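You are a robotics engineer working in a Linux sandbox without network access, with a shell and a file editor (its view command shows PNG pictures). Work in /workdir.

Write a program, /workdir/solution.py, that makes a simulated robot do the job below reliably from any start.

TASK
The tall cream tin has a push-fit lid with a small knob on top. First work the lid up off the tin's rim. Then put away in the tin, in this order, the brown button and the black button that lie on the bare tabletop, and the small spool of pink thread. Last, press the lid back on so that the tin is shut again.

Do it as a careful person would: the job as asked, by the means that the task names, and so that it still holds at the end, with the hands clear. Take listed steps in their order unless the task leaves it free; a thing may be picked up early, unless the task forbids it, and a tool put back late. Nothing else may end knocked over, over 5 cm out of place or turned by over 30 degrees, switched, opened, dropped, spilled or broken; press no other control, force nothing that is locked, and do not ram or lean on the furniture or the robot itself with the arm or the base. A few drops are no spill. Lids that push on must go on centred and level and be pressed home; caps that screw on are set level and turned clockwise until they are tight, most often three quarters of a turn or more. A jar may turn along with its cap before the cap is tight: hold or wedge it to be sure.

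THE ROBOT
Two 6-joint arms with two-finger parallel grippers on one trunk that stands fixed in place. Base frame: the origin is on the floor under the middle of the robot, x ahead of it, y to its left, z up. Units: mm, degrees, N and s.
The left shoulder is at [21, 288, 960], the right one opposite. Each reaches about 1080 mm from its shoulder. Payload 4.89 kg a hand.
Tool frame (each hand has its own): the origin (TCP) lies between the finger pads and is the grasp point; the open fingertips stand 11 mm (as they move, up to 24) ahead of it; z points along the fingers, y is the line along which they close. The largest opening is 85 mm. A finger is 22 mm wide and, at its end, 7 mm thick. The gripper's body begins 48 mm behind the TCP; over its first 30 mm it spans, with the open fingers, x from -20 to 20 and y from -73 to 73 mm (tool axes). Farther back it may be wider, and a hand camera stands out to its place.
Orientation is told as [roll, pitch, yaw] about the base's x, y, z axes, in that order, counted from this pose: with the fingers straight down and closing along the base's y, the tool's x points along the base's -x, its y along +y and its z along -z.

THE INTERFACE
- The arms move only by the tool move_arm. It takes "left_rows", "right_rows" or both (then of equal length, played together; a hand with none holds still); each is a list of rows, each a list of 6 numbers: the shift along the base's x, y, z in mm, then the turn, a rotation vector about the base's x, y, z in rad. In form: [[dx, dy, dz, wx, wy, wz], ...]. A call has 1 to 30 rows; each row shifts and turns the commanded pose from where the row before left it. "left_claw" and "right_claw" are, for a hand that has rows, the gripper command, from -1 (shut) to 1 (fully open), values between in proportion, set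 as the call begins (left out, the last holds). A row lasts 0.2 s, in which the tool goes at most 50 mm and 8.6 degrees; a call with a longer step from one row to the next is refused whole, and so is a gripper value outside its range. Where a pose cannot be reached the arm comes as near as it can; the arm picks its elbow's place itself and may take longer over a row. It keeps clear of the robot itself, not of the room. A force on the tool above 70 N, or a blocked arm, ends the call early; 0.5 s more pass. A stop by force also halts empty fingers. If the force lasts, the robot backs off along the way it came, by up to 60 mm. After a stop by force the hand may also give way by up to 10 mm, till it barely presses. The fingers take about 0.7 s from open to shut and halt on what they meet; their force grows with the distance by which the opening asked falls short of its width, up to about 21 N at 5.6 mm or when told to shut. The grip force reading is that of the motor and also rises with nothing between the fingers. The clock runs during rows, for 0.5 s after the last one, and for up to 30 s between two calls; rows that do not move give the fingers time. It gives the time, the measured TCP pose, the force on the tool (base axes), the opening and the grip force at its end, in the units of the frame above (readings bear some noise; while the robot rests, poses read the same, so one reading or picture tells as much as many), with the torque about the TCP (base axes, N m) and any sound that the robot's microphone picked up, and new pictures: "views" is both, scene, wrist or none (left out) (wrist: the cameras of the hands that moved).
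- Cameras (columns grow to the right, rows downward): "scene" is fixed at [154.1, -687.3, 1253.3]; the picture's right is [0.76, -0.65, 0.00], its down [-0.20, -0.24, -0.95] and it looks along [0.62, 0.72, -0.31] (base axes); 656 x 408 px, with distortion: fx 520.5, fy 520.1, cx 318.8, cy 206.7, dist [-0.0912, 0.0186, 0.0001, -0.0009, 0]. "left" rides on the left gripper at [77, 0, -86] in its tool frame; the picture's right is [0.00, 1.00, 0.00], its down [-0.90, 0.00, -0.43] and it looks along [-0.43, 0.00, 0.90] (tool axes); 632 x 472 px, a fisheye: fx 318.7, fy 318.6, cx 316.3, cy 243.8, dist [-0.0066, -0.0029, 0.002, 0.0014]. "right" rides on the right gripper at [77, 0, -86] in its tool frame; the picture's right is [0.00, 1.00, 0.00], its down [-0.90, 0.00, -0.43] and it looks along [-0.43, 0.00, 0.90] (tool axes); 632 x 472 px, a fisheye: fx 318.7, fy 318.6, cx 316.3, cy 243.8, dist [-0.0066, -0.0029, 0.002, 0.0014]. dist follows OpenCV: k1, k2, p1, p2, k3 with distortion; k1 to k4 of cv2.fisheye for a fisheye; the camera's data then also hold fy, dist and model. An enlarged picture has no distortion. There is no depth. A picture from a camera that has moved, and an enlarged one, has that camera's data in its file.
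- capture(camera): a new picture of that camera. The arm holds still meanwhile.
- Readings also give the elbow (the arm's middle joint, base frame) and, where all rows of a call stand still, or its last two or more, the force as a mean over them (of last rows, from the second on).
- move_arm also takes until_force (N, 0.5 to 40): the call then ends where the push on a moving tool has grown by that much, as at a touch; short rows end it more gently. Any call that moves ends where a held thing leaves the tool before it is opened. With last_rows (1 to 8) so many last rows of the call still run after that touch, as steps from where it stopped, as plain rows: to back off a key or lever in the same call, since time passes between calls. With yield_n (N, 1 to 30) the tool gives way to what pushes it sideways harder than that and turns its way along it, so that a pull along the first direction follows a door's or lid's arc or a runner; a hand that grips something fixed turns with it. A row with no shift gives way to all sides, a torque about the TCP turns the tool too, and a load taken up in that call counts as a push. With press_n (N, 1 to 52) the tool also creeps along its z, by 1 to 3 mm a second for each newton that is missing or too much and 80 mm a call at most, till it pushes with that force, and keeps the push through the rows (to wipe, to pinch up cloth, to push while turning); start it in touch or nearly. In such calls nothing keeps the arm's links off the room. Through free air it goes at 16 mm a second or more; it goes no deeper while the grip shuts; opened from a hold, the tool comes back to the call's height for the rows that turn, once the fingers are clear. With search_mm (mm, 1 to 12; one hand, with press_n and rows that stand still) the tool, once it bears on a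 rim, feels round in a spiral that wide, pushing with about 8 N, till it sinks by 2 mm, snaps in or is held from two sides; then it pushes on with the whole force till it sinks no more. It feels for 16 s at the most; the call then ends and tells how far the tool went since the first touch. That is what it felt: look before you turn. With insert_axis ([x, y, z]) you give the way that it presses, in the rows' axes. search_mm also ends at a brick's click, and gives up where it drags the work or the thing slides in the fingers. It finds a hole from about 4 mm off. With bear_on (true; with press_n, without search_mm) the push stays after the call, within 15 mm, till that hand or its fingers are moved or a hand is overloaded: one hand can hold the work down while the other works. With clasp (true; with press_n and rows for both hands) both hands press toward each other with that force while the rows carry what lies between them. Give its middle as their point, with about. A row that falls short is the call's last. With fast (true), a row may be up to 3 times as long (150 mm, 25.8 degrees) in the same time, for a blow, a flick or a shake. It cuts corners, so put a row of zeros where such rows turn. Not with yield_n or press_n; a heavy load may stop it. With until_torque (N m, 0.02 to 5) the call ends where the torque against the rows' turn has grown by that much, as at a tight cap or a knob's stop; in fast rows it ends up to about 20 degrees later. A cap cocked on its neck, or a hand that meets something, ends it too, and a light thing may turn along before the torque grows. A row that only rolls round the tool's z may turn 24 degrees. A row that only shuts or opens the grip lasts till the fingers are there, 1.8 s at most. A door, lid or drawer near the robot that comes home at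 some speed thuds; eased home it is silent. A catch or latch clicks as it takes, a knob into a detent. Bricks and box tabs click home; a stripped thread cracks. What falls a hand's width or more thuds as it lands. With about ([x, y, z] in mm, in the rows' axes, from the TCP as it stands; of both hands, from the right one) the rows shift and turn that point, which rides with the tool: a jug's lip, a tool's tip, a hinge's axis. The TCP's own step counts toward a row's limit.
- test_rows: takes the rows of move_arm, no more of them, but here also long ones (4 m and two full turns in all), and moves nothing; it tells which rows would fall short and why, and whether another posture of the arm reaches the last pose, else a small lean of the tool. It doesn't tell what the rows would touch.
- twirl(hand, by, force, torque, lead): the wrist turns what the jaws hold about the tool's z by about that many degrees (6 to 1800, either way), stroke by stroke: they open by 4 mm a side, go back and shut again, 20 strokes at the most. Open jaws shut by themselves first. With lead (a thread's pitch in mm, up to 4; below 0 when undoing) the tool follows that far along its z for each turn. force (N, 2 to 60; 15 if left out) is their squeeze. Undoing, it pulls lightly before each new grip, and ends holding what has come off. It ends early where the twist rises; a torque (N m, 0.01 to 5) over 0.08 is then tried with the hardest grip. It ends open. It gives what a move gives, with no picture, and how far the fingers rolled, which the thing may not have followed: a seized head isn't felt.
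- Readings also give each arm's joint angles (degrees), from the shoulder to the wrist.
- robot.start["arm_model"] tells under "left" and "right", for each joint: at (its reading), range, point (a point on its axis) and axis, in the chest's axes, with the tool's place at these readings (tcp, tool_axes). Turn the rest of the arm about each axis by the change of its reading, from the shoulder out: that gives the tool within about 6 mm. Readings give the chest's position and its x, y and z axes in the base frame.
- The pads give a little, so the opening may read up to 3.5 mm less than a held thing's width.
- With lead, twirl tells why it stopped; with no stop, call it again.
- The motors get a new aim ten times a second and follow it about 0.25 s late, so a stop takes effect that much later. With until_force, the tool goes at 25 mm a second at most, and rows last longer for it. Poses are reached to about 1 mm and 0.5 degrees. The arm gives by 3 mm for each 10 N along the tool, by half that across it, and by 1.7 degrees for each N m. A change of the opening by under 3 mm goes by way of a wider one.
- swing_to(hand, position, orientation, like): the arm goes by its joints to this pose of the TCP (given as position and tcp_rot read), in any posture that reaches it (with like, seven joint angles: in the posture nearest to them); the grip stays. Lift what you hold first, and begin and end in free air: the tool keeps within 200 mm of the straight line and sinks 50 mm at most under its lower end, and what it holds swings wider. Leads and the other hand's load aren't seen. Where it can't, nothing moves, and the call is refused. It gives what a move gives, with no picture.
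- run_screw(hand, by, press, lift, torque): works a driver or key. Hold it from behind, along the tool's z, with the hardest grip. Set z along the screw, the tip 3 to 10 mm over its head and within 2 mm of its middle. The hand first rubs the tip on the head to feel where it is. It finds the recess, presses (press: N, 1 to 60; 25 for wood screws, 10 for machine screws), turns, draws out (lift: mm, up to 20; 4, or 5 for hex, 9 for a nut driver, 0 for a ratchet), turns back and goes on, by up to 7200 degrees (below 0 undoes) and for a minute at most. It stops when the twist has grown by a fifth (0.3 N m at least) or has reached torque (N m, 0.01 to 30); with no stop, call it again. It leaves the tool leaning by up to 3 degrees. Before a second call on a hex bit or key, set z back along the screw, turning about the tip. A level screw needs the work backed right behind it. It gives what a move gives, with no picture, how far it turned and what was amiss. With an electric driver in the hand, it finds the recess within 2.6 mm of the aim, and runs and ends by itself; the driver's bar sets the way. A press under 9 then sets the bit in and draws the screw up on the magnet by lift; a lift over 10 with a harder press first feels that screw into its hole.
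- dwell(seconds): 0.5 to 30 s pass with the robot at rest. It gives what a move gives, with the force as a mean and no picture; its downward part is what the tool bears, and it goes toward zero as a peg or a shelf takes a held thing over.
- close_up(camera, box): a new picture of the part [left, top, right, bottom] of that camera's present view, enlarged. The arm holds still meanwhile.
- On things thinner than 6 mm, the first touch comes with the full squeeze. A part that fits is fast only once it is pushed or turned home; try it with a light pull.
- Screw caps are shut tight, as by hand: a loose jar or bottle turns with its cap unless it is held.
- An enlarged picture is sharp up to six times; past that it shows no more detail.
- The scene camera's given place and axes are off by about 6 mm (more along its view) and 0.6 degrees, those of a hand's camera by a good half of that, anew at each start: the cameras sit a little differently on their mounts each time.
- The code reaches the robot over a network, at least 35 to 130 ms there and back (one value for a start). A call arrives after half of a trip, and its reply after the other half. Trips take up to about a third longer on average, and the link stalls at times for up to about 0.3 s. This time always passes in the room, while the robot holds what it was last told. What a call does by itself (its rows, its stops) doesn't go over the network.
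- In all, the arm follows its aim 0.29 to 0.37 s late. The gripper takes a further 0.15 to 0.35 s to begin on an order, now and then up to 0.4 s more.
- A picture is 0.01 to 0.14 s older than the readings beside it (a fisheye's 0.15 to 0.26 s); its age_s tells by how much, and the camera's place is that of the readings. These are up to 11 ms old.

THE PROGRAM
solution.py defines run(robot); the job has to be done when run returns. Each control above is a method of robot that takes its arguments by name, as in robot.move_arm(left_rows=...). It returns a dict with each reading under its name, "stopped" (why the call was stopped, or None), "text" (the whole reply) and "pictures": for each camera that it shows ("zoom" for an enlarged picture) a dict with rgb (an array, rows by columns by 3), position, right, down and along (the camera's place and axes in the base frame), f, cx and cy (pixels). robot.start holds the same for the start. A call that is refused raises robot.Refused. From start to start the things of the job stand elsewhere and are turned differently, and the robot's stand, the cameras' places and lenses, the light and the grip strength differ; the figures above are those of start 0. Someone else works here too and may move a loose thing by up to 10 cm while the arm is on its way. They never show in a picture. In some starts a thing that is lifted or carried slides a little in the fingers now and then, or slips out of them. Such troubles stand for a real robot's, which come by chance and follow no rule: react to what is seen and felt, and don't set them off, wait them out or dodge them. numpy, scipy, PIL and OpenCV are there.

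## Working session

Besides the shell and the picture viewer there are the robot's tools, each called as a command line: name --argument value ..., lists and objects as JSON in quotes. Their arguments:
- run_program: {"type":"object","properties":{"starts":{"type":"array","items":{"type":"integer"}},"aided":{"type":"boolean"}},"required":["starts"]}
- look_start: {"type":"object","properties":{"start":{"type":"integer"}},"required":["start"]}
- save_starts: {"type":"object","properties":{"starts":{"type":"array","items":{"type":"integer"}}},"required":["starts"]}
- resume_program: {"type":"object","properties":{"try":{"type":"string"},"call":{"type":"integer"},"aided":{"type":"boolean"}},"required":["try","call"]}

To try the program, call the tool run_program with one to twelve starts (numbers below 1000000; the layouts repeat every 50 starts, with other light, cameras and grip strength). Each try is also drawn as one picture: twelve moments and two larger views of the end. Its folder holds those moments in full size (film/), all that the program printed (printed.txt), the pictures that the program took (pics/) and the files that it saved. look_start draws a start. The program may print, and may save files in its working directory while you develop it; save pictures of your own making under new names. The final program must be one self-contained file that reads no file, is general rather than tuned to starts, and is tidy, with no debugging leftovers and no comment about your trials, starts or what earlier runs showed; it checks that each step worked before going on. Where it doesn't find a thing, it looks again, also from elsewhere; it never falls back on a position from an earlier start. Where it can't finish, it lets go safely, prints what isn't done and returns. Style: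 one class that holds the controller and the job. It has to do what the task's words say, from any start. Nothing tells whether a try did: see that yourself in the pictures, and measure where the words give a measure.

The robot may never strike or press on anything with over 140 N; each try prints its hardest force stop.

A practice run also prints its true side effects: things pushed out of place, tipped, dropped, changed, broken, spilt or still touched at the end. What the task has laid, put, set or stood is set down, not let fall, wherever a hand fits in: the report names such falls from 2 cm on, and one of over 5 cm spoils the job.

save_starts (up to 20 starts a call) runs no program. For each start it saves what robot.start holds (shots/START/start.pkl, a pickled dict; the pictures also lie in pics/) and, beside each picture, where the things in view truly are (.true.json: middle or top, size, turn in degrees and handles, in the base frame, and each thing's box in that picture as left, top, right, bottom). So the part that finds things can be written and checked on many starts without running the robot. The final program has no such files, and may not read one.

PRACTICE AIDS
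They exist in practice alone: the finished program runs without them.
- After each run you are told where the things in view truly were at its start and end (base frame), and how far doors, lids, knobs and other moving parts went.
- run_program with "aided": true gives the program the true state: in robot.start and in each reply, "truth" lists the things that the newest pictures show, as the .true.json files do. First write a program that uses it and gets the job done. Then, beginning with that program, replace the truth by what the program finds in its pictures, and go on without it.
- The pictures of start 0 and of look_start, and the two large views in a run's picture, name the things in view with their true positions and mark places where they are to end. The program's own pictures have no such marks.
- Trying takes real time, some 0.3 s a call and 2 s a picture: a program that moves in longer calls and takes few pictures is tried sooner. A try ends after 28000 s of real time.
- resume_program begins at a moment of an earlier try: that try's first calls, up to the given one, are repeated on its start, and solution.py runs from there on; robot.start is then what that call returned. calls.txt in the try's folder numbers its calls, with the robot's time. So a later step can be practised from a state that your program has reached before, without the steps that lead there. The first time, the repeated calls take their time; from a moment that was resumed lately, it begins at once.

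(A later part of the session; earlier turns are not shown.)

```bash
cd /workdir && sed -n 820,1227p solution.py
```

```text
    def tin_hand(self):
        return min(SIDE, key=lambda hand: self.tilt_over_tin(hand) + distance(self.at["tin"], ARM_BASE[hand]) / 1000)

    def serves_tin(self, hand):
        return hand == self.tin_hand() or self.tilt_over_tin(hand) <= 20

    def holds_on(self, name):
        """The ways to hold a thing: (height on it, height over the fingers' lowest corner, width, opening, yaw)."""
        pose = self.at[name]
        if name == "lid":
            return [(KNOB_MIDDLE, 10.5, 21, 48, None)]
        if name != "spool":
            return [(3, 2.6, 22, 40, None)]
        if not pose[3:].any():
            return [(41, 19, 28, 48, None)]
        axis = angle_of(pose[3:])
        return [(14, 11, 27, 48, axis), (14, 11, 43, 62, axis + 90)]

    def grasp_cost(self, hand, poses, opening, skip):
        """How awkward each of these poses is: leaning, turned far, cramped, tried in vain or out of reach."""
        things, clutter = self.gaps(poses, hand_balls(opening), skip)
        turn = abs(poses[:, 3] - heading(hand, poses))
        cost = np.linalg.norm(poses[:, 4:], axis=1) + 0.03 * turn
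        cost += 2 * np.maximum(14 - things, 0) + 60 * (things < 3) + 0.7 * np.maximum(14 - clutter, 0)
        for missed in self.missed:
            cost += 15 * (abs(poses[:, 3:] - missed[3:]).max(1) < 6)
        return cost + 1000 * (~in_reach(hand, raised(poses, 20)) | (turn > 155))

    @staticmethod
    def cheapest(plans):
        plan = min(plans, key=lambda plan: plan.cost)
        if plan.cost > 1000:
            raise RuntimeError(f"the {plan.name} is out of reach")
        return plan

    def plan_grasp(self, name, relay_cost):
        """The best way to pick a thing up. relay_cost counts against a hand that doesn't reach the tin."""
        pose, plans = self.at[name], []
        foot = pose[2] if name == "lid" else TABLE
        skip = [name, "tin"] if name == "lid" and self.lid_on() else [name]
        for hand in SIDE:
            bearing, serves = heading(hand, pose), self.serves_tin(hand)
            least, most = (min(self.tilt_over_tin(hand), 32) * serves, 32) if name == "lid" else (-46, 46)
            tilts = np.arange(least, most + 1.0, 2)
            for height, over, width, opening, yaw in self.holds_on(name):
                turns = np.arange(-150, 151, 10) if yaw is None else (yaw - bearing + np.array([180, 0])) % 360 - 180
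                turn, tilt = (values.ravel() for values in np.meshgrid(turns, tilts))
                offsets = pad_point(width, tilt, over)
                poses = hand_pose([*pose[:2], foot + height], bearing + turn, tilt, offsets)
                cost = self.grasp_cost(hand, poses, opening, skip) + 0.2 * width + relay_cost * (not serves)
                best = np.argmin(cost)
                plans.append(SimpleNamespace(name=name, hand=hand, pose=poses[best], offset=offsets[best], width=width,
                                             tilt=tilt[best], height=height, opening=opening, cost=cost[best]))
        return self.cheapest(plans)

    def plan_wall_grip(self):
        """The best way to pinch the wall of the overturned lid; its offset is that of the knob."""
        lid, plans = self.at["lid"], []
        yaw, side = (values.ravel() for values in np.meshgrid(np.arange(0, 360.0, 10), [-90, 90]))
        wall = np.c_[55 * direction(yaw + side), np.full(len(yaw), 7)]
        grips = hand_pose(wall, yaw, 180 + LID_LEAN, pad_point(2, LID_LEAN, 7))
        turns = leaning(lid[3:]) * Rotation.from_matrix(tool_axes(grips) @ DOWN)
        for hand in SIDE:
            poses = pose_from(hand, leaning(lid[3:]).apply(grips[:, :3]) + lid[:3], turns)
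            cost = self.grasp_cost(hand, poses, 30, ["lid"])
            best = np.argmin(cost)
            offset = ([0, 0, KNOB_MIDDLE] - grips[best, :3]) @ tool_axes(grips[best])
            plans.append(SimpleNamespace(name="lid", hand=hand, pose=poses[best], offset=offset, width=2.5,
                                         opening=30, cost=cost[best]))
        return self.cheapest(plans)

    def plan_handover(self, offsets):
        """Poses by hand, leaning toward each other high over free table, in which these offsets meet."""
        places = raised(self.table.grid[::4, ::4].reshape(-1, 3), TRANSIT + 20 - TABLE)
        cost = -np.minimum(np.minimum(self.table.edge, self.table.clutter + 40), 130)[::4, ::4].ravel()
        cost += np.maximum(200 - distance(places, self.at["tin"]), 0) + 0.1 * abs(places[:, 1])
        poses = {hand: hand_pose(places, 90 * SIDE[hand], LID_LEAN - 90, offsets[hand]) for hand in SIDE}
        for hand in SIDE:
            cost += 1000 * ~in_reach(hand, poses[hand] + [20, 0, 0, 0, 0, 0])
        return {hand: poses[hand][np.argmin(cost)] for hand in SIDE}

    def load_balls(self):
        """The hand that holds the load, and the load, as balls."""
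        load = self.load
        down = tool_axes(load.pose).T @ [0, 0, -1]
        if load.name == "lid":
            rings = body_points([(46, -29), (20, -29)], np.zeros(5), 16) @ tool_axes(load.pose)
            extra = np.c_[load.offset + rings, np.full(len(rings), 10)]
        elif load.name == "spool":
            extra = [[*(load.offset + down * max(load.height - 21.5, 0)), 26]]
        else:
            extra = [[*load.offset, 12]]
        return np.vstack([hand_balls(load.width + 9), extra])

    def free_places(self, size, wanted, lift):
        """Places on the table, the poses that bring the load there, and how cramped each place is."""
        load, table = self.load, self.table
        places = table.grid[::4, ::4].reshape(-1, 3)
        poses = hand_pose(raised(places, load.height), heading(load.hand, places), load.tilt, load.offset)
        room = np.minimum(table.edge, table.clutter + 25 * (load.name != "lid"))[::4, ::4].ravel() - size
        things, clutter = self.gaps(poses, self.load_balls())
        cost = 3 * np.maximum(wanted - room, 0) + 3 * np.maximum(40 - things, 0) + np.maximum(30 - clutter, 0)
        way = np.linspace(self.pose(load.hand)[:3], places, 20)
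        cost += 0.15 * distance(way[0], places) + 80 * (distance(way, self.at["tin"]).min(0) < size + 70)
        cost += 1000 * ((room < 8) | (things < 16) | (clutter < 4) | ~in_reach(load.hand, raised(poses, lift)))
        return places, poses, cost

    def plan_set_down(self):
        """The pose in which to stand the load on free table: the lid aside, a small thing for the other hand."""
        name = self.load.name
        if name == "lid":
            places, poses, cost = self.free_places(56, 45, 175)
            for other in set(ORDER) & set(self.at):
                cost += 0.3 * np.maximum(300 - distance(places, self.at[other]), 0)
        else:
            places, poses, cost = self.free_places(14, 85, 40)
        if not self.serves_tin(self.load.hand):
            cost += 1.5 * np.maximum(distance(places, ARM_BASE[self.tin_hand()]) - 885, 0)
        cost += np.maximum(175 - distance(places, self.at["tin"]), 0)
        if cost.min() > 1000:
            raise RuntimeError(f"there is no free place for the {name}")
        return places[np.argmin(cost)], poses[np.argmin(cost)]

    def plan_lift(self):
        """The pose beside the tin, well in from the table's edge, from which to lift the load over the rim."""
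        places, poses, cost = self.free_places(14, 130, 30)
        cost += 0.8 * distance(places, self.at["tin"])
        return poses[np.argmin(cost)] if cost.min() < 1000 else self.load.pose

    def plan_release(self):
        """The deepest pose in the tin from which the fingers can let the load go."""
        hand, tin, balls = self.load.hand, self.at["tin"], self.load_balls()
        yaw = heading(hand, tin)
        shift, tilt = (values.ravel() for values in np.meshgrid(np.arange(-10, 31, 2.5), np.arange(0, 34.0)))
        poses = hand_pose(np.c_[tin[:2] + shift[:, None] * direction(yaw), 0 * shift], yaw, tilt)
        centres, radii = carried(balls, poses), balls[:, 3] + 4
        inside = np.maximum(MOUTH[0][0] - distance(centres, tin), 0)
        lowest = RIM + np.sqrt(np.maximum(radii ** 2 - inside ** 2, 0)) - centres[..., 2]
        poses[:, 2] = np.where(inside < radii, lowest, TABLE).max(1)
        fine = in_reach(hand, raised(poses, RIM + 40 - poses[:, 2:3]))
        return poses[np.argmin(poses[:, 2] + 0.2 * tilt + 1000 * ~fine)]

    # Handling

    def fetch(self, name):
        """Get a thing into a hand that reaches the tin, and return that hand. The other one may bring it nearer."""
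        for attempt in range(5):
            self.pick_up(name, 300 if attempt or name == "lid" else 12)
            hand = self.load.hand
            if self.serves_tin(hand):
                return hand
            if not self.set_down():
                self.search(name, self.pose(hand))
        raise RuntimeError(f"the {name} could not be brought to the tin")

    def pick_up(self, name, relay_cost):
        """Look at a thing from above and from close by, and grip it."""
        self.missed = []
        for _ in range(8):
            if name == "lid" and self.lid_overturned():
                self.turn_lid_over()
                continue
            plan = self.go_above(name, relay_cost)
            if not self.recheck(plan.hand, name):
                self.search(name)
                continue
            plan, before = self.go_above(name, relay_cost), dict(self.at)
            self.move(plan.hand, raised(plan.pose, 45), step=25)
            if self.recheck(plan.hand, name) and all(alike(self.at[other], before[other]) for other in before):
                if self.close_on(plan):
                    return
                self.missed.append(plan.pose)
        raise RuntimeError(f"the {name} could not be picked up")

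    def go_above(self, name, relay_cost):
        plan = self.plan_grasp(name, relay_cost)
        self.travel(plan.hand, raised(plan.pose, max(TRANSIT - plan.pose[2], 60)), plan.opening)
        return plan

    def close_on(self, plan):
        """Lower the open fingers round a thing and shut them. False, and open again, if they don't hold it."""
        hand, name = plan.hand, plan.name
        point = [*self.at[name][:2], (self.at[name][2] if name == "lid" else TABLE) + plan.height]
        goal = hand_pose(point, plan.pose[3], plan.tilt, plan.offset)
        flat = "button" in name
        self.settle(hand, raised(goal, 8 if flat else 26), 1.2)
        met = self.touch(hand, raised(goal, -6 * flat))
        if self.pose(hand)[2] > goal[2] + (1.8 if flat else 5) and met:
            return False
        if flat:
            self.move(hand, raised(self.pose(hand), tip_reach(plan.width) - tip_reach(plan.opening) - 0.7))
        return self.take(plan, 22 if name == "spool" else 4)

    def take(self, plan, slack):
        """Shut the fingers. False, and open again, if they stop too far from the thing's width."""
        self.grip(plan.hand, 0)
        if abs(self.width(plan.hand) - plan.width) > slack:
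            self.grip(plan.hand, plan.opening)
            return False
        plan.width = self.width(plan.hand)
        self.load = plan
        self.at.pop(plan.name, None)
        return True

    def turn_lid_over(self):
        """Lift the overturned lid by its wall, take it by its knob with the other hand, and stand it upright."""
        self.search("lid")
        if not self.lid_overturned():
            return
        plan = self.plan_wall_grip()
        hand, above = plan.hand, backed(plan.pose, 35)
        self.travel(hand, raised(above, TRANSIT - above[2]), plan.opening)
        self.move(hand, above, step=25)
        self.touch(hand, plan.pose)
        if not (self.take(plan, 1.5) and self.hand_lid_over() and self.set_down()):
            self.let_go()
            self.search("lid", self.pose(hand))

    def hand_lid_over(self):
        """Pass the lid from the hand on its wall to the other, and turn it level. False if that fails."""
        giver, taker = self.load.hand, OTHER[self.load.hand]
        offset = pad_point(21, LID_LEAN, 10.5)
        poses = self.plan_handover({giver: self.load.offset, taker: offset})
        level = hand_pose([*poses[taker][:2], TABLE + KNOB_MIDDLE], heading(taker, poses[taker]), LID_LEAN, offset)
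        plan = SimpleNamespace(name="lid", hand=taker, pose=level, offset=offset, width=21, tilt=LID_LEAN,
                               height=KNOB_MIDDLE, opening=56)
        if not (self.rise(giver, TRANSIT + 20) and self.move(giver, poses[giver], step=30) and self.holds()):
            return False
        self.move(taker, backed(poses[taker], 50), width=plan.opening)
        self.touch(taker, poses[taker])
        if not (self.holds() and self.take(plan, 4)):
            self.move(taker, backed(poses[taker], 70))
            self.rest(taker)
            return False
        self.grip(giver, 24)
        self.move(giver, backed(poses[giver], 70), step=20)
        self.rest(giver)
        return self.move(taker, raised(level, TRANSIT - level[2])) and self.holds()

    def carry(self, goal):
        """Take the load to just over a pose, clear of everything. False if it is lost on the way."""
        hand, balls = self.load.hand, self.load_balls()
        start = self.pose(hand)
        for height in np.arange(max(start[2], self.load.pose[2] + 28, goal[2]), TRANSIT + 30, 5):
            way = np.linspace(start, goal, 25)
            way[:, 2] = height
            things, clutter = self.gaps(way, balls)
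            if things.min() > 14 and clutter.min() > min(8, clutter[0], clutter[-1]) - 1:
                break
        self.rise(hand, height, step=20)
        if self.holds():
            self.move(hand, way[-1], step=30)
        return self.holds()

    def set_down(self):
        """Stand the load on a free place. False if it is lost on the way."""
        load = self.load
        place, goal = self.plan_set_down()
        if not self.carry(goal):
            return False
        self.move(load.hand, raised(goal, 22), step=25)
        if not self.holds():
            return False
        self.touch(load.hand, raised(goal, -6), force=2)
        self.grip(load.hand, load.opening)
        self.load = None
        self.at[load.name] = np.r_[place[:2], TABLE + 21.5 * (load.name == "spool"), 0, 0]
        return True

    def let_go(self):
        """Put whatever is held back where it was picked up."""
        if self.holds():
            load = self.load
            self.rise(load.hand, TRANSIT + 20)
            self.move(load.hand, raised(load.pose, TRANSIT + 20 - load.pose[2]))
            self.touch(load.hand, load.pose)
            self.grip(load.hand, load.opening)
            self.load = None

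    # The steps

    def open_tin(self):
        """Draw the lid off by its knob, stand it aside, and see that the tin is open."""
        for _ in range(6):
            hand = self.fetch("lid")
            self.move(hand, raised(self.pose(hand), 8), step=2)
            self.move(hand, raised(self.pose(hand), 18), step=5)
            if self.latched and self.weight(hand) > 1.6:
                raise RuntimeError("the lid sticks, and the tin comes up with it")
            if not (self.holds() and self.set_down()):
                self.search("lid", self.pose(hand))
                if any(distance(self.at["lid"], self.at[name]) < 110 for name in ("tin", *ORDER)):
                    continue
            self.look_into_tin(hand)
            return
        raise RuntimeError("the lid keeps slipping from the fingers")

    def put_away(self, name):
        """Bring a thing into the tin, and see that it has arrived."""
        for _ in range(8):
            hand = self.fetch(name)
            self.lower_into_tin()
            place = self.pose(hand)
            aside = distance(place, self.at["tin"])
            if aside < 200 and self.look_into_tin(hand) > 90:
                return
            if aside > 40:
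                self.search(name, place)
            elif not self.spot(name, self.look_round(place, 130), place, 200):
                return  # It left the fingers over the tin's mouth, and lies hidden on or under the others.
        raise RuntimeError(f"the {name} keeps slipping from the fingers")

    def lower_into_tin(self):
        """Let the load go deep in the tin, unless it is lost on the way."""
        load, hand = self.load, self.load.hand
        hang = 55 if load.name == "spool" else 28
        self.carry(self.plan_lift())
        for _ in range(5):
            if not self.holds():
                return
            goal, before = self.plan_release(), self.at["tin"]
            if not self.carry(raised(goal, RIM + hang + 14 - goal[2])):
                return
            seen = self.spot("tin", [self.look(hand)], before, 125)
            if not (self.holds() and seen and distance(self.at["tin"], before) < 10):
                continue
            goal = self.plan_release()
            self.settle(hand, raised(goal, RIM + hang + 2 - goal[2]), 1.5)
            if self.holds():
                self.touch(hand, goal)
            if self.holds() and self.pose(hand)[2] < RIM + hang - 25:
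                self.grip(hand, load.width + 9)
                self.grip(hand, 0)
        if self.holds():
            raise RuntimeError(f"the {load.name} could not be lowered into the tin")

    def shut_tin(self):
        """Put the lid back on, and press it home."""
        for _ in range(6):
            hand = self.fetch("lid")
            if self.seat_lid() and self.press_lid(hand):
                return
            if self.holds() and self.set_down():
                continue
            self.search("lid", self.pose(hand))
        raise RuntimeError("the lid does not go on")

    def seat_lid(self):
        """Line the held lid up with the rim and push it on. False if it doesn't go on."""
        load, hand, tin = self.load, self.load.hand, self.at["tin"]
        yaw = heading(hand, tin)
        sides = [tin[:2] + 112 * direction(yaw + turn) for turn in (-100, 100)]
        side = min(sides, key=lambda side: distance(side, self.pose(hand)))
        if not self.carry(hand_pose([*side, RIM + 18 + KNOB_MIDDLE], yaw, load.tilt, load.offset)):
            return False
        view, pose = self.look(hand), self.pose(hand)
        expected = np.r_[raised(pose[:3] + tool_axes(pose) @ load.offset, -KNOB_MIDDLE), 0, 0]
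        lid, share = fit_outline(view, LID, expected, slack=(3, 3, 6, 1.5, 1.5))
        if not (self.holds() and self.spot("tin", [without(view, {"lid": lid})], tin, 125)):
            return False
        if share < 0.3 or distance(self.at["tin"], tin) > 30 or np.linalg.norm(lid[3:]) > 6:
            return False
        foot = tool_axes(pose).T @ (lid[:3] - pose[:3])
        over = hand_pose([*self.at["tin"][:2], RIM], yaw, load.tilt, foot)
        if not (self.move(hand, raised(over, 14), step=20) and self.slide_lid_on(over)):
            return False
        if not (self.touch(hand, raised(over, -24), force=12) and self.holds()):
            return False
        self.grip(hand, load.opening)
        self.load = None
        self.at["lid"] = np.r_[self.at["tin"][:2], LID_HOME, 0, 0]
        return True

    def slide_lid_on(self, over):
        """Lower the lid's skirt over the rim, shifting it toward the side on which it bears till it fits."""
        hand, aim, self.latched = self.load.hand, over.copy(), False
        for _ in range(10):
            if not (self.holds() and self.settle(hand, raised(aim, 4), 0.5)):
                return False
            self.touch(hand, raised(aim, -10), force=2)
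            if self.pose(hand)[2] > over[2] - 5:
                self.move(hand, raised(self.pose(hand), -1.5))
                torque = self.reading[f"{hand}_torque"]
                self.touch(hand, raised(aim, -10), force=2)
            if self.pose(hand)[2] <= over[2] - 5 or self.latched:
                return self.holds()
            aim[:2] = self.pose(hand)[:2] + 1.4 * direction(angle_of(np.array(torque)) + 90)
            self.move(hand, raised(self.pose(hand), 5))
        return False

    def press_lid(self, hand):
        """Press on the knob with shut fingers till the lid is latched. True if it then sits at its full depth."""
        self.move(hand, raised(self.pose(hand), 30), step=15)
        if not self.recheck(hand, "lid"):
            return False
        tin, tilt = self.at["tin"], self.tilt_over_tin(hand)
        goal = hand_pose([*tin[:2], LID_HOME + KNOB_TOP + 0.5], heading(hand, tin), tilt, pad_point(0, tilt, 0.5))
        self.grip(hand, 0)
        for force in (15, 20, 25):
            self.settle(hand, raised(goal, 14), 1.5)
            self.touch(hand, raised(goal, -10), force)
            if self.latched:
                break
        return abs(self.pose(hand)[2] - goal[2]) < 3


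def run(robot):
    TinJob(robot).run()
```

```bash
cd /workdir && ls runs/027_start33 runs/027_start33/pics | head -120; cat runs/027_start33/pics/$(ls runs/027_start33/pics | grep json | sed -n 6p); cat dev/check.py
```

```text
runs/027_start33:
calls.txt
film
film.png
pics
printed.txt
solution.py

runs/027_start33/pics:
000_left.json
000_left.png
000_right.json
000_right.png
000_scene.json
000_scene.png
005_left.json
005_left.png
008_left.json
008_left.png
012_left.json
012_left.png
015_left.json
015_left.png
020_right.json
020_right.png
024_right.json
024_right.png
028_right.json
028_right.png
031_right.json
031_right.png
035_right.json
035_right.png
039_right.json
039_right.png
057_right.json
057_right.png
064_left.json
064_left.png
069_left.json
069_left.png
087_right.json
087_right.png
092_right.json
092_right.png
104_right.json
104_right.png
115_right.json
115_right.png
121_left.json
121_left.png
125_left.json
125_left.png
142_right.json
142_right.png
146_right.json
146_right.png
157_right.json
157_right.png
168_right.json
168_right.png
172_right.json
172_right.png
176_right.json
176_right.png
186_right.json
186_right.png
196_right.json
196_right.png
201_right.json
201_right.png
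205_right.json
205_right.png
213_right.json
213_right.png
227_right.json
227_right.png
{"position": [689.3, 89.7, 1166.5], "right": [-0.0064, 1.0, -0.0019], "down": [0.7023, 0.0058, 0.7118], "along": [0.7118, 0.0032, -0.7023], "f": 318.7, "cx": 316.3, "cy": 243.8, "fy": 318.6, "dist": [-0.0066, -0.0029, 0.002, 0.0014], "model": "fisheye", "age_s": 0.173}"""check.py RUN start:x,y ... : the looks into the tin, the last close view of the lid and the end of each try"""
import sys,json,glob; sys.path[:0]=['dev','.']
from off import *
rows=[]
for a in sys.argv[2:]:
    s,xy=a.split(':'); tin=np.array(xy.split(','),float); d=f'runs/{sys.argv[1]}_start{s}'; looks=[]
    F=[f for f in sorted(glob.glob(d+'/pics/*.json')) if 'scene' not in f and '000_' not in f]
    def cut(f,z,half):
        c=json.load(open(f)); v=SimpleNamespace(eye=np.array(c['position']),axes=np.array([c['right'],c['down'],c['along']]).T,focal=np.array([c['f'],c['fy']]),centre=np.array([c['cx'],c['cy']]),dist=c['dist'],rgb=cv2.imread(f[:-4]+'png').astype('f4'))
        im=np.nan_to_num(sample(v,level_grid(tin,half,half/80,z)))[:160,:160]
        return (255*np.clip(im/np.percentile(im[50:110,50:110],95)*.85,0,1)**.8).astype('u1')
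    for f in F:
        p=json.load(open(f))['position']
        if distance(p,tin)<25 and abs(p[2]-1050)<14: looks.append(cut(f,763,62))
    n=len(looks); looks=(looks[:1]+looks[1:][-4:]+[np.zeros((160,160,3),'u1')]*5)[:5]
    end=cv2.imread(sorted(glob.glob(d+'/film/*'))[-1]); end=cv2.resize(end,(256,160),interpolation=cv2.INTER_AREA)
    row=np.hstack(looks+[cut(F[-1],900,80),end]); cv2.putText(row,f'{s} ({n})',(2,14),0,.5,(0,255,255),1); rows.append(row)
cv2.imwrite('view/a.jpg',np.vstack(rows))
```

```bash
cd /workdir && cat > dev/seq.py <<'EOF'
"""seq.py RUN starts... : the sequence of hand-camera places of each try"""
import sys,json,glob,numpy as np
for s in sys.argv[2:]:
    d=f'runs/{sys.argv[1]}_start{s}'
    F=[f for f in sorted(glob.glob(d+'/pics/*.json')) if 'scene' not in f and '000_' not in f]
    calls=[l.split() for l in open(d+'/calls.txt')]
    caps=[c for c in calls if c[-1]=='capture']
    out=[]
    for f,c in list(zip(F,caps))[8:]:
        p=json.load(open(f))['position']
        out.append(f"{f.split('/')[-1][:5]}#{c[0]}({p[0]:.0f},{p[1]:.0f},{p[2]:.0f})")
    print(s,len(F),len(caps),calls[-1][1],'s:',' '.join(out));print()
EOF
python3 dev/seq.py 027 30 31 32 33 34 35 36 37 38 39
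```

```text
30 31 31 258.9 s: 035_r#29(791,-80,1072) 039_r#33(793,-77,1059) 058_r#47(868,-42,1050) 063_r#51(731,-186,1062) 067_r#55(730,-185,917) 072_r#59(731,-187,1062) 077_r#63(711,-263,917) 089_r#73(799,-71,1028) 100_r#82(867,-41,1049) 106_l#87(877,147,1029) 111_l#91(886,146,896) 123_l#101(794,0,1014) 133_l#110(858,-34,1051) 140_r#115(747,109,1084) 143_r#118(910,-244,1087) 148_l#122(770,335,1063) 153_l#126(769,336,938) 163_l#135(791,6,1031) 173_l#144(857,-34,1050) 179_r#149(862,-423,1057) 183_r#153(862,-425,936) 191_r#160(821,-184,1047) 203_r#171(794,-76,1043)

31 31 31 286.4 s: 035_r#29(728,-381,1079) 039_r#33(728,-382,1066) 057_r#47(804,-377,1052) 062_r#51(637,-172,1061) 067_r#55(637,-171,916) 080_r#65(728,-381,1034) 091_r#74(804,-376,1051) 096_r#78(830,-128,1050) 100_r#82(835,-122,915) 105_r#86(828,-127,1049) 110_r#90(887,-170,897) 121_r#100(728,-381,1034) 132_r#109(804,-378,1050) 138_l#114(690,272,1062) 142_l#118(693,270,938) 158_r#131(726,21,1059) 162_r#135(737,25,939) 172_r#144(726,-382,1050) 182_r#153(802,-377,1051) 187_r#157(827,-512,1063) 191_r#161(827,-515,946) 199_r#168(715,-495,1053) 209_r#177(725,-382,1051)

32 36 36 321.3 s: 035_r#29(810,-371,1079) 039_r#33(812,-373,1066) 057_r#47(888,-368,1051) 062_r#51(707,-280,1062) 067_r#55(709,-280,917) 082_r#67(887,-368,1051) 087_r#71(801,-155,1092) 090_r#74(834,-283,1092) 094_r#77(777,-225,1062) 098_r#81(777,-224,917) 110_r#91(810,-372,1034) 122_r#100(888,-368,1051) 126_r#104(661,-8,1062) 131_r#108(660,-10,915) 144_r#119(811,-372,1034) 154_r#128(887,-368,1050) 160_l#133(706,235,1062) 164_l#137(705,235,939) 169_l#141(780,232,1062) 173_l#145(777,231,938) 188_r#158(726,22,1058) 192_r#162(729,25,937) 202_r#171(813,-372,1052) 212_r#180(887,-368,1050) 217_r#184(814,-534,1062) 221_r#188(812,-532,945) 229_r#195(799,-482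,1052) 245_r#210(809,-371,1050)

33 31 31 294.1 s: 035_r#29(835,-117,1062) 039_r#33(836,-116,1048) 057_r#47(912,-84,1050) 064_l#52(752,241,1064) 069_l#56(752,241,916) 087_r#70(754,20,1050) 092_r#74(760,24,914) 104_r#84(849,-111,1013) 115_r#93(912,-84,1051) 121_l#98(872,118,1026) 125_l#102(879,116,895) 142_r#116(754,9,1051) 146_r#120(763,14,915) 157_r#130(848,-112,1008) 168_r#139(912,-84,1051) 172_r#143(685,115,1047) 176_r#147(694,118,934) 186_r#156(843,-112,1032) 196_r#165(912,-84,1052) 201_r#169(770,-266,1042) 205_r#173(770,-265,928) 213_r#180(860,-227,1034) 227_r#193(835,-116,1031)

34 29 29 246.7 s: 035_r#29(834,-313,1080) 039_r#33(835,-312,1065) 056_r#46(832,-415,1092) 060_r#49(823,-548,1092) 064_r#52(911,-302,1050) 069_r#56(658,-160,1062) 074_r#60(659,-161,915) 086_r#70(836,-311,1036) 097_r#79(911,-300,1051) 102_r#83(872,-122,1054) 107_r#87(916,-110,914) 119_r#97(836,-310,1033) 130_r#106(910,-303,1051) 134_r#110(815,-80,1047) 139_r#114(824,-78,933) 149_r#123(836,-312,1052) 160_r#132(912,-301,1052) 164_r#136(796,-479,1063) 168_r#140(796,-478,945) 177_r#148(832,-422,1053) 186_r#156(835,-312,1050)

35 29 29 254.8 s: 035_r#29(666,-177,1082) 039_r#33(667,-175,1064) 057_r#47(735,-145,1047) 064_l#52(693,216,1062) 069_l#56(693,208,921) 081_l#66(700,199,1062) 086_l#70(676,313,914) 099_l#81(677,-94,1035) 112_l#91(737,-146,1050) 116_l#95(726,268,1063) 121_l#99(723,269,918) 132_l#109(678,-97,1035) 143_l#118(737,-146,1053) 148_l#122(661,20,1054) 152_l#126(666,22,934) 162_l#135(674,-94,1049) 173_l#144(736,-146,1051) 178_r#149(668,-352,1064) 183_r#153(671,-348,944) 192_r#161(690,-285,1051) 200_r#169(666,-178,1051)

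36 40 40 404.7 s: 035_r#29(782,-277,1078) 039_r#33(785,-277,1066) 057_r#47(861,-261,1051) 063_r#51(606,168,1058) 067_r#55(604,168,917) 078_r#64(596,178,1060) 085_l#69(640,291,916) 102_r#83(681,86,1055) 107_r#87(687,88,917) 122_r#100(860,-261,1052) 127_r#104(783,-56,1090) 131_r#107(830,-175,1094) 134_r#110(774,-128,1062) 138_r#114(773,-128,915) 151_r#125(787,-276,1035) 161_r#134(861,-262,1048) 167_l#139(741,213,1062) 171_l#143(740,213,918) 187_r#157(686,86,1059) 192_r#161(686,90,916) 204_r#172(783,-277,1035) 215_r#182(859,-262,1052) 221_l#187(816,188,1062) 225_l#191(813,186,940) 241_r#206(714,45,1056) 246_r#210(720,44,937) 257_r#220(784,-275,1050) 267_r#229(860,-262,1050) 271_r#233(790,-435,1062) 275_r#237(789,-437,945) 283_r#244(787,-390,1053) 294_r#255(785,-279,1050)

37 31 31 298.7 s: 035_r#29(838,-138,1064) 039_r#33(836,-137,1052) 059_r#48(913,-107,1049) 065_l#53(777,137,1065) 070_l#57(776,140,916) 090_r#72(727,-34,1063) 094_r#76(729,-30,916) 106_r#86(851,-134,1016) 119_r#96(913,-107,1053) 123_r#100(719,41,1057) 128_r#104(721,45,916) 140_r#115(846,-131,1016) 151_r#124(913,-106,1052) 157_l#129(722,396,1063) 161_l#133(720,396,939) 177_r#146(726,21,1058) 181_r#150(730,24,938) 192_r#160(844,-135,1035) 202_r#169(914,-104,1051) 207_r#173(712,-256,1047) 211_r#177(715,-254,931) 219_r#184(855,-244,1038) 227_r#192(836,-134,1035)

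38 32 32 271.5 s: 035_r#29(844,-368,1079) 039_r#33(845,-368,1066) 057_r#47(921,-362,1050) 062_r#51(744,-71,1062) 067_r#55(744,-70,915) 084_r#68(922,-361,1049) 089_r#72(811,-153,1092) 093_r#75(846,-282,1092) 096_r#78(790,-229,1062) 101_r#82(791,-230,916) 113_r#92(846,-368,1033) 124_r#101(923,-361,1050) 128_r#105(658,94,1062) 133_r#109(659,95,916) 145_r#119(844,-367,1033) 155_r#128(922,-362,1051) 160_r#132(798,-121,1060) 164_r#136(800,-123,938) 174_r#145(845,-367,1050) 184_r#154(922,-362,1051) 189_r#158(802,-524,1061) 193_r#162(801,-523,945) 201_r#169(834,-478,1053) 211_r#178(846,-367,1050)

39 31 31 301.4 s: 035_r#29(830,-163,1071) 039_r#33(834,-163,1057) 059_r#48(911,-132,1052) 064_r#52(798,-23,1041) 068_r#56(807,-19,904) 081_r#66(841,-163,1026) 092_r#75(911,-134,1051) 099_l#80(888,45,1002) 103_l#84(880,32,870) 120_r#98(765,-21,1055) 125_r#102(774,-21,916) 136_r#112(838,-161,1024) 147_r#121(912,-135,1052) 152_l#126(737,352,1066) 157_l#130(762,258,937) 172_r#143(755,-22,1058) 176_r#147(764,-16,935) 187_r#157(840,-162,1039) 197_r#166(910,-135,1052) 202_r#170(754,-306,1052) 206_r#174(750,-308,940) 214_r#181(851,-270,1043) 227_r#193(834,-163,1041)
```

run_program --starts '[40,41,42,43,44,45,46,47,48,49]'

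```text
start 40: the program ran to its end; ended at 300 s after 193 calls; force stops 0; side effects: none; picture: runs/028_start40/film.png
truly, at the start (base frame, mm): button tin middle [860.0, -172.0, 827.0], turned 37.0 degrees; button middle [945.0, 226.0, 762.0], turned 81.0 degrees; button middle [776.0, -32.0, 762.0], turned -43.0 degrees; thread spool middle [887.0, 83.0, 781.0], turned -174.0 degrees
truly, at the end (base frame, mm): button tin middle [859.0, -172.0, 827.0], turned 37.0 degrees; thread spool middle [855.0, -176.0, 778.0], turned 131.0 degrees
truly, parts that move: presser lever turns from 0 (shut) to 70 (open) degrees: -0 at the start, -0 to -0 on the way, -0 at the end; thread tension nut turns from -150 (shut) to 150 (open) degrees: 0 at the start, 0 to 0 on the way, 0 at the end; zip tape turns from 0 (shut) to 100 (open) degrees: 0.3 at the start, 0.3 to 0.3 on the way, 0.3 at the end; zip tape turns from 0 (shut) to 100 (open) degrees: 0 at the start, 0 to 0 on the way, 0 at the end; zip tape turns from 0 (shut) to 100 (open) degrees: 0.1 at the start, 0.1 to 0.1 on the way, 0.1 at the end; zip tape turns from 0 (shut) to 100 (open) degrees: 0.2 at the start, 0.2 to 0.2 on the way, 0.2 at the end; zip tape turns from 0 (shut) to 100 (open) degrees: -0.1 at the start, -0.1 to -0.1 on the way, -0.1 at the end; bobbin cover slides from 0 (shut) to 68 (open) mm: 0 at the start, 0 to 0 on the way, 0 at the end
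Done: both buttons and the spool are in the tin, and its lid is pressed home.

start 41: the program ran to its end; ended at 235 s after 160 calls; force stops 0; side effects: none; picture: runs/028_start41/film.png
truly, at the start (base frame, mm): button tin middle [772.0, -401.0, 827.0], turned -85.0 degrees; button middle [797.0, -161.0, 762.0], turned 139.0 degrees; button middle [867.0, 77.0, 762.0], turned -103.0 degrees; thread spool middle [719.0, -62.0, 781.0], turned -170.0 degrees; lid middle [772.0, -401.0, 903.0], turned -85.0 degrees
truly, at the end (base frame, mm): button tin middle [773.0, -400.0, 827.0], turned -85.0 degrees; button middle [777.0, -415.0, 766.0], turned 126.0 degrees; button middle [765.0, -393.0, 766.0], turned -125.0 degrees; thread spool middle [780.0, -376.0, 778.0], turned -130.0 degrees; lid middle [773.0, -400.0, 903.0], turned -85.0 degrees
truly, parts that move: presser lever turns from 0 (shut) to 70 (open) degrees: -0 at the start, -0 to -0 on the way, -0 at the end; zip tape turns from 0 (shut) to 100 (open) degrees: 0.3 at the start, 0.3 to 0.3 on the way, 0.3 at the end; thread tension nut turns from -150 (shut) to 150 (open) degrees: 0 at the start, 0 to 0 on the way, 0 at the end; bobbin cover slides from 0 (shut) to 68 (open) mm: 0 at the start, 0 to 0 on the way, 0 at the end; needle bar slides from 0 (shut) to 23 (open) mm: 0 at the start, 0 to 0 on the way, 0 at the end; presser bar slides from 0 (shut) to 12 (open) mm: -0 at the start, -0 to -0 on the way, -0 at the end; sprung presser shoe slides from 0 (shut) to 6 (open) mm: -0 at the start, -0 to -0 on the way, -0 at the end; roller foot turns from 0 (shut) to 360 (open) degrees: 0 at the start, 0 to 0 on the way, 0 at the end
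Done: both buttons and the spool are in the tin, and its lid is pressed home.

start 42: the program ran to its end; ended at 303 s after 189 calls; force stops 0; side effects: none; picture: runs/028_start42/film.png
truly, at the start (base frame, mm): button tin middle [755.0, -351.0, 827.0], turned 55.0 degrees; button middle [718.0, 185.0, 762.0], turned -176.0 degrees; button middle [845.0, 66.0, 762.0], turned -25.0 degrees; thread spool middle [661.0, 369.0, 781.0], turned -110.0 degrees; lid middle [755.0, -351.0, 903.0], turned 55.0 degrees
truly, at the end (base frame, mm): button tin middle [756.0, -350.0, 827.0], turned 55.0 degrees; thread spool middle [772.0, -361.0, 788.0], turned -162.0 degrees; lid middle [756.0, -349.0, 902.0], turned 55.0 degrees
truly, parts that move: presser lever turns from 0 (shut) to 70 (open) degrees: -0 at the start, -0 to -0 on the way, -0 at the end; thread tension nut turns from -150 (shut) to 150 (open) degrees: 0 at the start, 0 to 0 on the way, 0 at the end; bobbin cover slides from 0 (shut) to 68 (open) mm: 0 at the start, 0 to 0 on the way, 0 at the end; zip tape turns from 0 (shut) to 100 (open) degrees: 0.3 at the start, -0 to 0.3 on the way, 0.3 at the end; zip tape turns from 0 (shut) to 100 (open) degrees: 0.3 at the start, 0.3 to 0.3 on the way, 0.3 at the end; zip tape turns from 0 (shut) to 100 (open) degrees: 0 at the start, 0 to 0 on the way, 0 at the end; zip tape turns from 0 (shut) to 100 (open) degrees: 0.1 at the start, 0.1 to 0.1 on the way, 0.1 at the end; zip tape turns from 0 (shut) to 100 (open) degrees: 0.2 at the start, 0.2 to 0.2 on the way, 0.2 at the end
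Done: both buttons and the spool are in the tin, and its lid is pressed home.

start 43: the program ran to its end; ended at 275 s after 183 calls; force stops 0; side effects: none; picture: runs/028_start43/film.png
truly, at the start (base frame, mm): button tin middle [931.0, 11.0, 827.0], turned 84.0 degrees; button middle [977.0, -125.0, 762.0], turned -112.0 degrees; button middle [954.0, 195.0, 762.0], turned -122.0 degrees; thread spool middle [981.0, 275.0, 781.0], turned 91.0 degrees
truly, at the end (base frame, mm): button tin middle [932.0, 13.0, 827.0], turned 84.0 degrees
truly, parts that move: presser lever turns from 0 (shut) to 70 (open) degrees: -0 at the start, -0 to -0 on the way, -0 at the end; thread tension nut turns from -150 (shut) to 150 (open) degrees: 0 at the start, 0 to 0 on the way, 0 at the end; zip tape turns from 0 (shut) to 100 (open) degrees: 0.3 at the start, 0.3 to 0.3 on the way, 0.3 at the end; zip tape turns from 0 (shut) to 100 (open) degrees: 0.2 at the start, 0.2 to 0.2 on the way, 0.2 at the end; zip tape turns from 0 (shut) to 100 (open) degrees: -0.1 at the start, -0.1 to -0.1 on the way, -0.1 at the end; zip tape turns from 0 (shut) to 100 (open) degrees: 0.1 at the start, 0.1 to 0.1 on the way, 0.1 at the end; zip tape turns from 0 (shut) to 100 (open) degrees: 0 at the start, 0 to 0 on the way, 0 at the end; zip tape turns from 0 (shut) to 100 (open) degrees: -0 at the start, -0 to -0 on the way, -0 at the end
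Done: both buttons and the spool are in the tin, and its lid is pressed home.

start 44: the program ran to its end; ended at 348 s after 220 calls; force stops 0; side effects: none; picture: runs/028_start44/film.png
truly, at the start (base frame, mm): button tin middle [937.0, -208.0, 827.0], turned 158.0 degrees; button middle [936.0, 125.0, 762.0], turned 149.0 degrees; button middle [950.0, 160.0, 762.0], turned 112.0 degrees; thread spool middle [986.0, 227.0, 781.0], turned -57.0 degrees
truly, at the end (base frame, mm): button tin middle [937.0, -207.0, 827.0], turned 158.0 degrees; thread spool middle [929.0, -201.0, 779.0], turned -77.0 degrees
truly, parts that move: zip tape turns from 0 (shut) to 100 (open) degrees: 0.3 at the start, 0.3 to 0.3 on the way, 0.3 at the end; zip tape turns from 0 (shut) to 100 (open) degrees: 0 at the start, 0 to 0 on the way, 0 at the end; zip tape turns from 0 (shut) to 100 (open) degrees: 0.1 at the start, 0.1 to 0.1 on the way, 0.1 at the end; lower zip pull turns from 0 (shut) to 165 (open) degrees: -0 at the start, -0 to -0 on the way, -0 at the end; zip tape turns from 0 (shut) to 100 (open) degrees: 0.2 at the start, 0.2 to 0.2 on the way, 0.2 at the end; lower zip slider slides from 0 (shut) to 413 (open) mm: 0 at the start, 0 to 0 on the way, 0 at the end; zip tape turns from 0 (shut) to 100 (open) degrees: -0 at the start, -0 to -0 on the way, -0 at the end; bobbin cover slides from 0 (shut) to 68 (open) mm: 0 at the start, 0 to 0 on the way, 0 at the end
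Done: both buttons and the spool are in the tin, and its lid is pressed home.

start 45: the program ran to its end; ended at 262 s after 174 calls; force stops 0; side effects: none; picture: runs/028_start45/film.png
truly, at the start (base frame, mm): button tin middle [757.0, -343.0, 827.0], turned 102.0 degrees; button middle [685.0, 40.0, 762.0], turned 96.0 degrees; button middle [674.0, 8.0, 762.0], turned 48.0 degrees; thread spool middle [833.0, 181.0, 781.0], turned 20.0 degrees; lid middle [757.0, -343.0, 903.0], turned 102.0 degrees
truly, at the end (base frame, mm): button tin middle [757.0, -343.0, 827.0], turned 102.0 degrees; thread spool middle [753.0, -339.0, 789.0], turned -26.0 degrees; lid middle [757.0, -343.0, 903.0], turned 101.0 degrees
truly, parts that move: lower zip pull turns from 0 (shut) to 165 (open) degrees: -0 at the start, -0 to -0 on the way, -0 at the end; presser lever turns from 0 (shut) to 70 (open) degrees: -0 at the start, -0 to -0 on the way, -0 at the end; bobbin cover slides from 0 (shut) to 68 (open) mm: 0 at the start, 0 to 0 on the way, 0 at the end; thread tension nut turns from -150 (shut) to 150 (open) degrees: 0 at the start, 0 to 0 on the way, 0 at the end; zip tape turns from 0 (shut) to 100 (open) degrees: 0.3 at the start, 0.3 to 0.3 on the way, 0.3 at the end; zip tape turns from 0 (shut) to 100 (open) degrees: 0.3 at the start, 0.3 to 0.3 on the way, 0.3 at the end; zip tape turns from 0 (shut) to 100 (open) degrees: 0 at the start, 0 to 0 on the way, 0 at the end; zip tape turns from 0 (shut) to 100 (open) degrees: 0.1 at the start, 0.1 to 0.1 on the way, 0.1 at the end
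Done: both buttons and the spool are in the tin, and its lid is pressed home.

start 46: the program ran to its end; ended at 298 s after 200 calls; force stops 0; side effects: none; picture: runs/028_start46/film.png
truly, at the start (base frame, mm): button tin middle [746.0, -82.0, 827.0], turned -100.0 degrees; button middle [848.0, -85.0, 762.0], turned 111.0 degrees; button middle [925.0, 276.0, 762.0], turned 45.0 degrees; thread spool middle [911.0, 241.0, 781.0], turned -163.0 degrees; lid middle [746.0, -82.0, 903.0], turned -100.0 degrees
truly, at the end (base frame, mm): button tin middle [746.0, -82.0, 827.0], turned -100.0 degrees
truly, parts that move: presser lever turns from 0 (shut) to 70 (open) degrees: -0 at the start, -0 to -0 on the way, -0 at the end; zip tape turns from 0 (shut) to 100 (open) degrees: 0.3 at the start, 0.3 to 0.3 on the way, 0.3 at the end; zip tape turns from 0 (shut) to 100 (open) degrees: 0.3 at the start, 0.3 to 0.3 on the way, 0.3 at the end; zip tape turns from 0 (shut) to 100 (open) degrees: 0.2 at the start, 0.2 to 0.2 on the way, 0.2 at the end; zip tape turns from 0 (shut) to 100 (open) degrees: -0 at the start, -0 to -0 on the way, -0 at the end; zip tape turns from 0 (shut) to 100 (open) degrees: -0.1 at the start, -0.1 to -0.1 on the way, -0.1 at the end; zip tape turns from 0 (shut) to 100 (open) degrees: 0 at the start, 0 to 0 on the way, 0 at the end; zip tape turns from 0 (shut) to 100 (open) degrees: 0 at the start, 0 to 0 on the way, 0 at the end
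Done: both buttons and the spool are in the tin, and its lid is pressed home.

start 47: the program ran to its end; ended at 228 s after 162 calls; force stops 0; side effects: none; picture: runs/028_start47/film.png
truly, at the start (base frame, mm): button tin middle [878.0, 26.0, 827.0], turned -38.0 degrees; button middle [678.0, 87.0, 762.0], turned -15.0 degrees; button middle [711.0, 34.0, 762.0], turned -150.0 degrees; thread spool middle [717.0, 179.0, 781.0], turned -134.0 degrees
truly, at the end (base frame, mm): button tin middle [878.0, 26.0, 827.0], turned -38.0 degrees
truly, parts that move: lower zip pull turns from 0 (shut) to 165 (open) degrees: -0 at the start, -0 to -0 on the way, -0 at the end; lower zip slider slides from 0 (shut) to 413 (open) mm: 0 at the start, 0 to 0 on the way, 0 at the end; bobbin cover slides from 0 (shut) to 68 (open) mm: 0 at the start, 0 to 0 on the way, 0 at the end; thread tension nut turns from -150 (shut) to 150 (open) degrees: 0 at the start, 0 to 0 on the way, 0 at the end; presser lever turns from 0 (shut) to 70 (open) degrees: -0 at the start, -0 to -0 on the way, -0 at the end; zip tape turns from 0 (shut) to 100 (open) degrees: 0.3 at the start, -0 to 0.3 on the way, -0 at the end; zip tape turns from 0 (shut) to 100 (open) degrees: 0.3 at the start, 0.3 to 0.3 on the way, 0.3 at the end; zip tape turns from 0 (shut) to 100 (open) degrees: 0 at the start, 0 to 0 on the way, 0 at the end
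Done: both buttons and the spool are in the tin, and its lid is pressed home.

start 48: the program ran to its end; ended at 260 s after 181 calls; force stops 0; side effects: none; picture: runs/028_start48/film.png
truly, at the start (base frame, mm): button tin middle [864.0, -271.0, 827.0], turned -178.0 degrees; button middle [743.0, -62.0, 762.0], turned 98.0 degrees; button middle [889.0, -86.0, 762.0], turned 17.0 degrees; thread spool middle [906.0, 88.0, 781.0], turned 115.0 degrees
truly, at the end (base frame, mm): button tin middle [864.0, -269.0, 827.0], turned -178.0 degrees; thread spool middle [869.0, -292.0, 778.0], turned 73.0 degrees
truly, parts that move: zip tape turns from 0 (shut) to 100 (open) degrees: 0.3 at the start, 0.3 to 0.3 on the way, 0.3 at the end; zip tape turns from 0 (shut) to 100 (open) degrees: 0.3 at the start, 0.3 to 0.3 on the way, 0.3 at the end; zip tape turns from 0 (shut) to 100 (open) degrees: 0 at the start, 0 to 0 on the way, 0 at the end; zip tape turns from 0 (shut) to 100 (open) degrees: 0.1 at the start, 0.1 to 0.1 on the way, 0.1 at the end; zip tape turns from 0 (shut) to 100 (open) degrees: -0 at the start, -0 to -0 on the way, -0 at the end; zip tape turns from 0 (shut) to 100 (open) degrees: 0.2 at the start, 0.2 to 0.2 on the way, 0.2 at the end; presser lever turns from 0 (shut) to 70 (open) degrees: -0 at the start, -0 to -0 on the way, -0 at the end; bobbin cover slides from 0 (shut) to 68 (open) mm: 0 at the start, 0 to 0 on the way, 0 at the end
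Done: both buttons and the spool are in the tin, and its lid is pressed home.

start 49: the program ran to its end; ended at 121 s after 79 calls; force stops 0; side effects: none; picture: runs/028_start49/film.png
truly, at the start (base frame, mm): button tin middle [860.0, -113.0, 827.0], turned -5.0 degrees; button middle [900.0, 87.0, 762.0], turned -26.0 degrees; button middle [858.0, -224.0, 762.0], turned -13.0 degrees; thread spool middle [814.0, 54.0, 781.0], turned -23.0 degrees
truly, at the end (base frame, mm): button tin middle [860.0, -113.0, 827.0], turned -5.0 degrees; button middle [900.0, 87.0, 762.0], turned -26.0 degrees; button middle [858.0, -224.0, 762.0], turned -13.0 degrees; thread spool middle [814.0, 54.0, 781.0], turned -23.0 degrees
truly, parts that move: presser lever turns from 0 (shut) to 70 (open) degrees: -0 at the start, -0 to -0 on the way, -0 at the end; zip tape turns from 0 (shut) to 100 (open) degrees: 0.3 at the start, 0.3 to 0.3 on the way, 0.3 at the end; zip tape turns from 0 (shut) to 100 (open) degrees: 0.3 at the start, 0.3 to 0.3 on the way, 0.3 at the end; zip tape turns from 0 (shut) to 100 (open) degrees: 0.2 at the start, 0.2 to 0.2 on the way, 0.2 at the end; zip tape turns from 0 (shut) to 100 (open) degrees: -0.1 at the start, -0.1 to -0.1 on the way, -0.1 at the end; zip tape turns from 0 (shut) to 100 (open) degrees: -0 at the start, -0 to -0 on the way, -0 at the end; zip tape turns from 0 (shut) to 100 (open) degrees: 0 at the start, 0 to 0 on the way, 0 at the end; zip tape turns from 0 (shut) to 100 (open) degrees: 0.1 at the start, 0.1 to 0.1 on the way, 0.1 at the end
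Stopped: the black button is nowhere to be seen. Not done: take the lid off; put the brown button into the tin; put the black button into the tin; put the spool into the tin; press the lid on.
```

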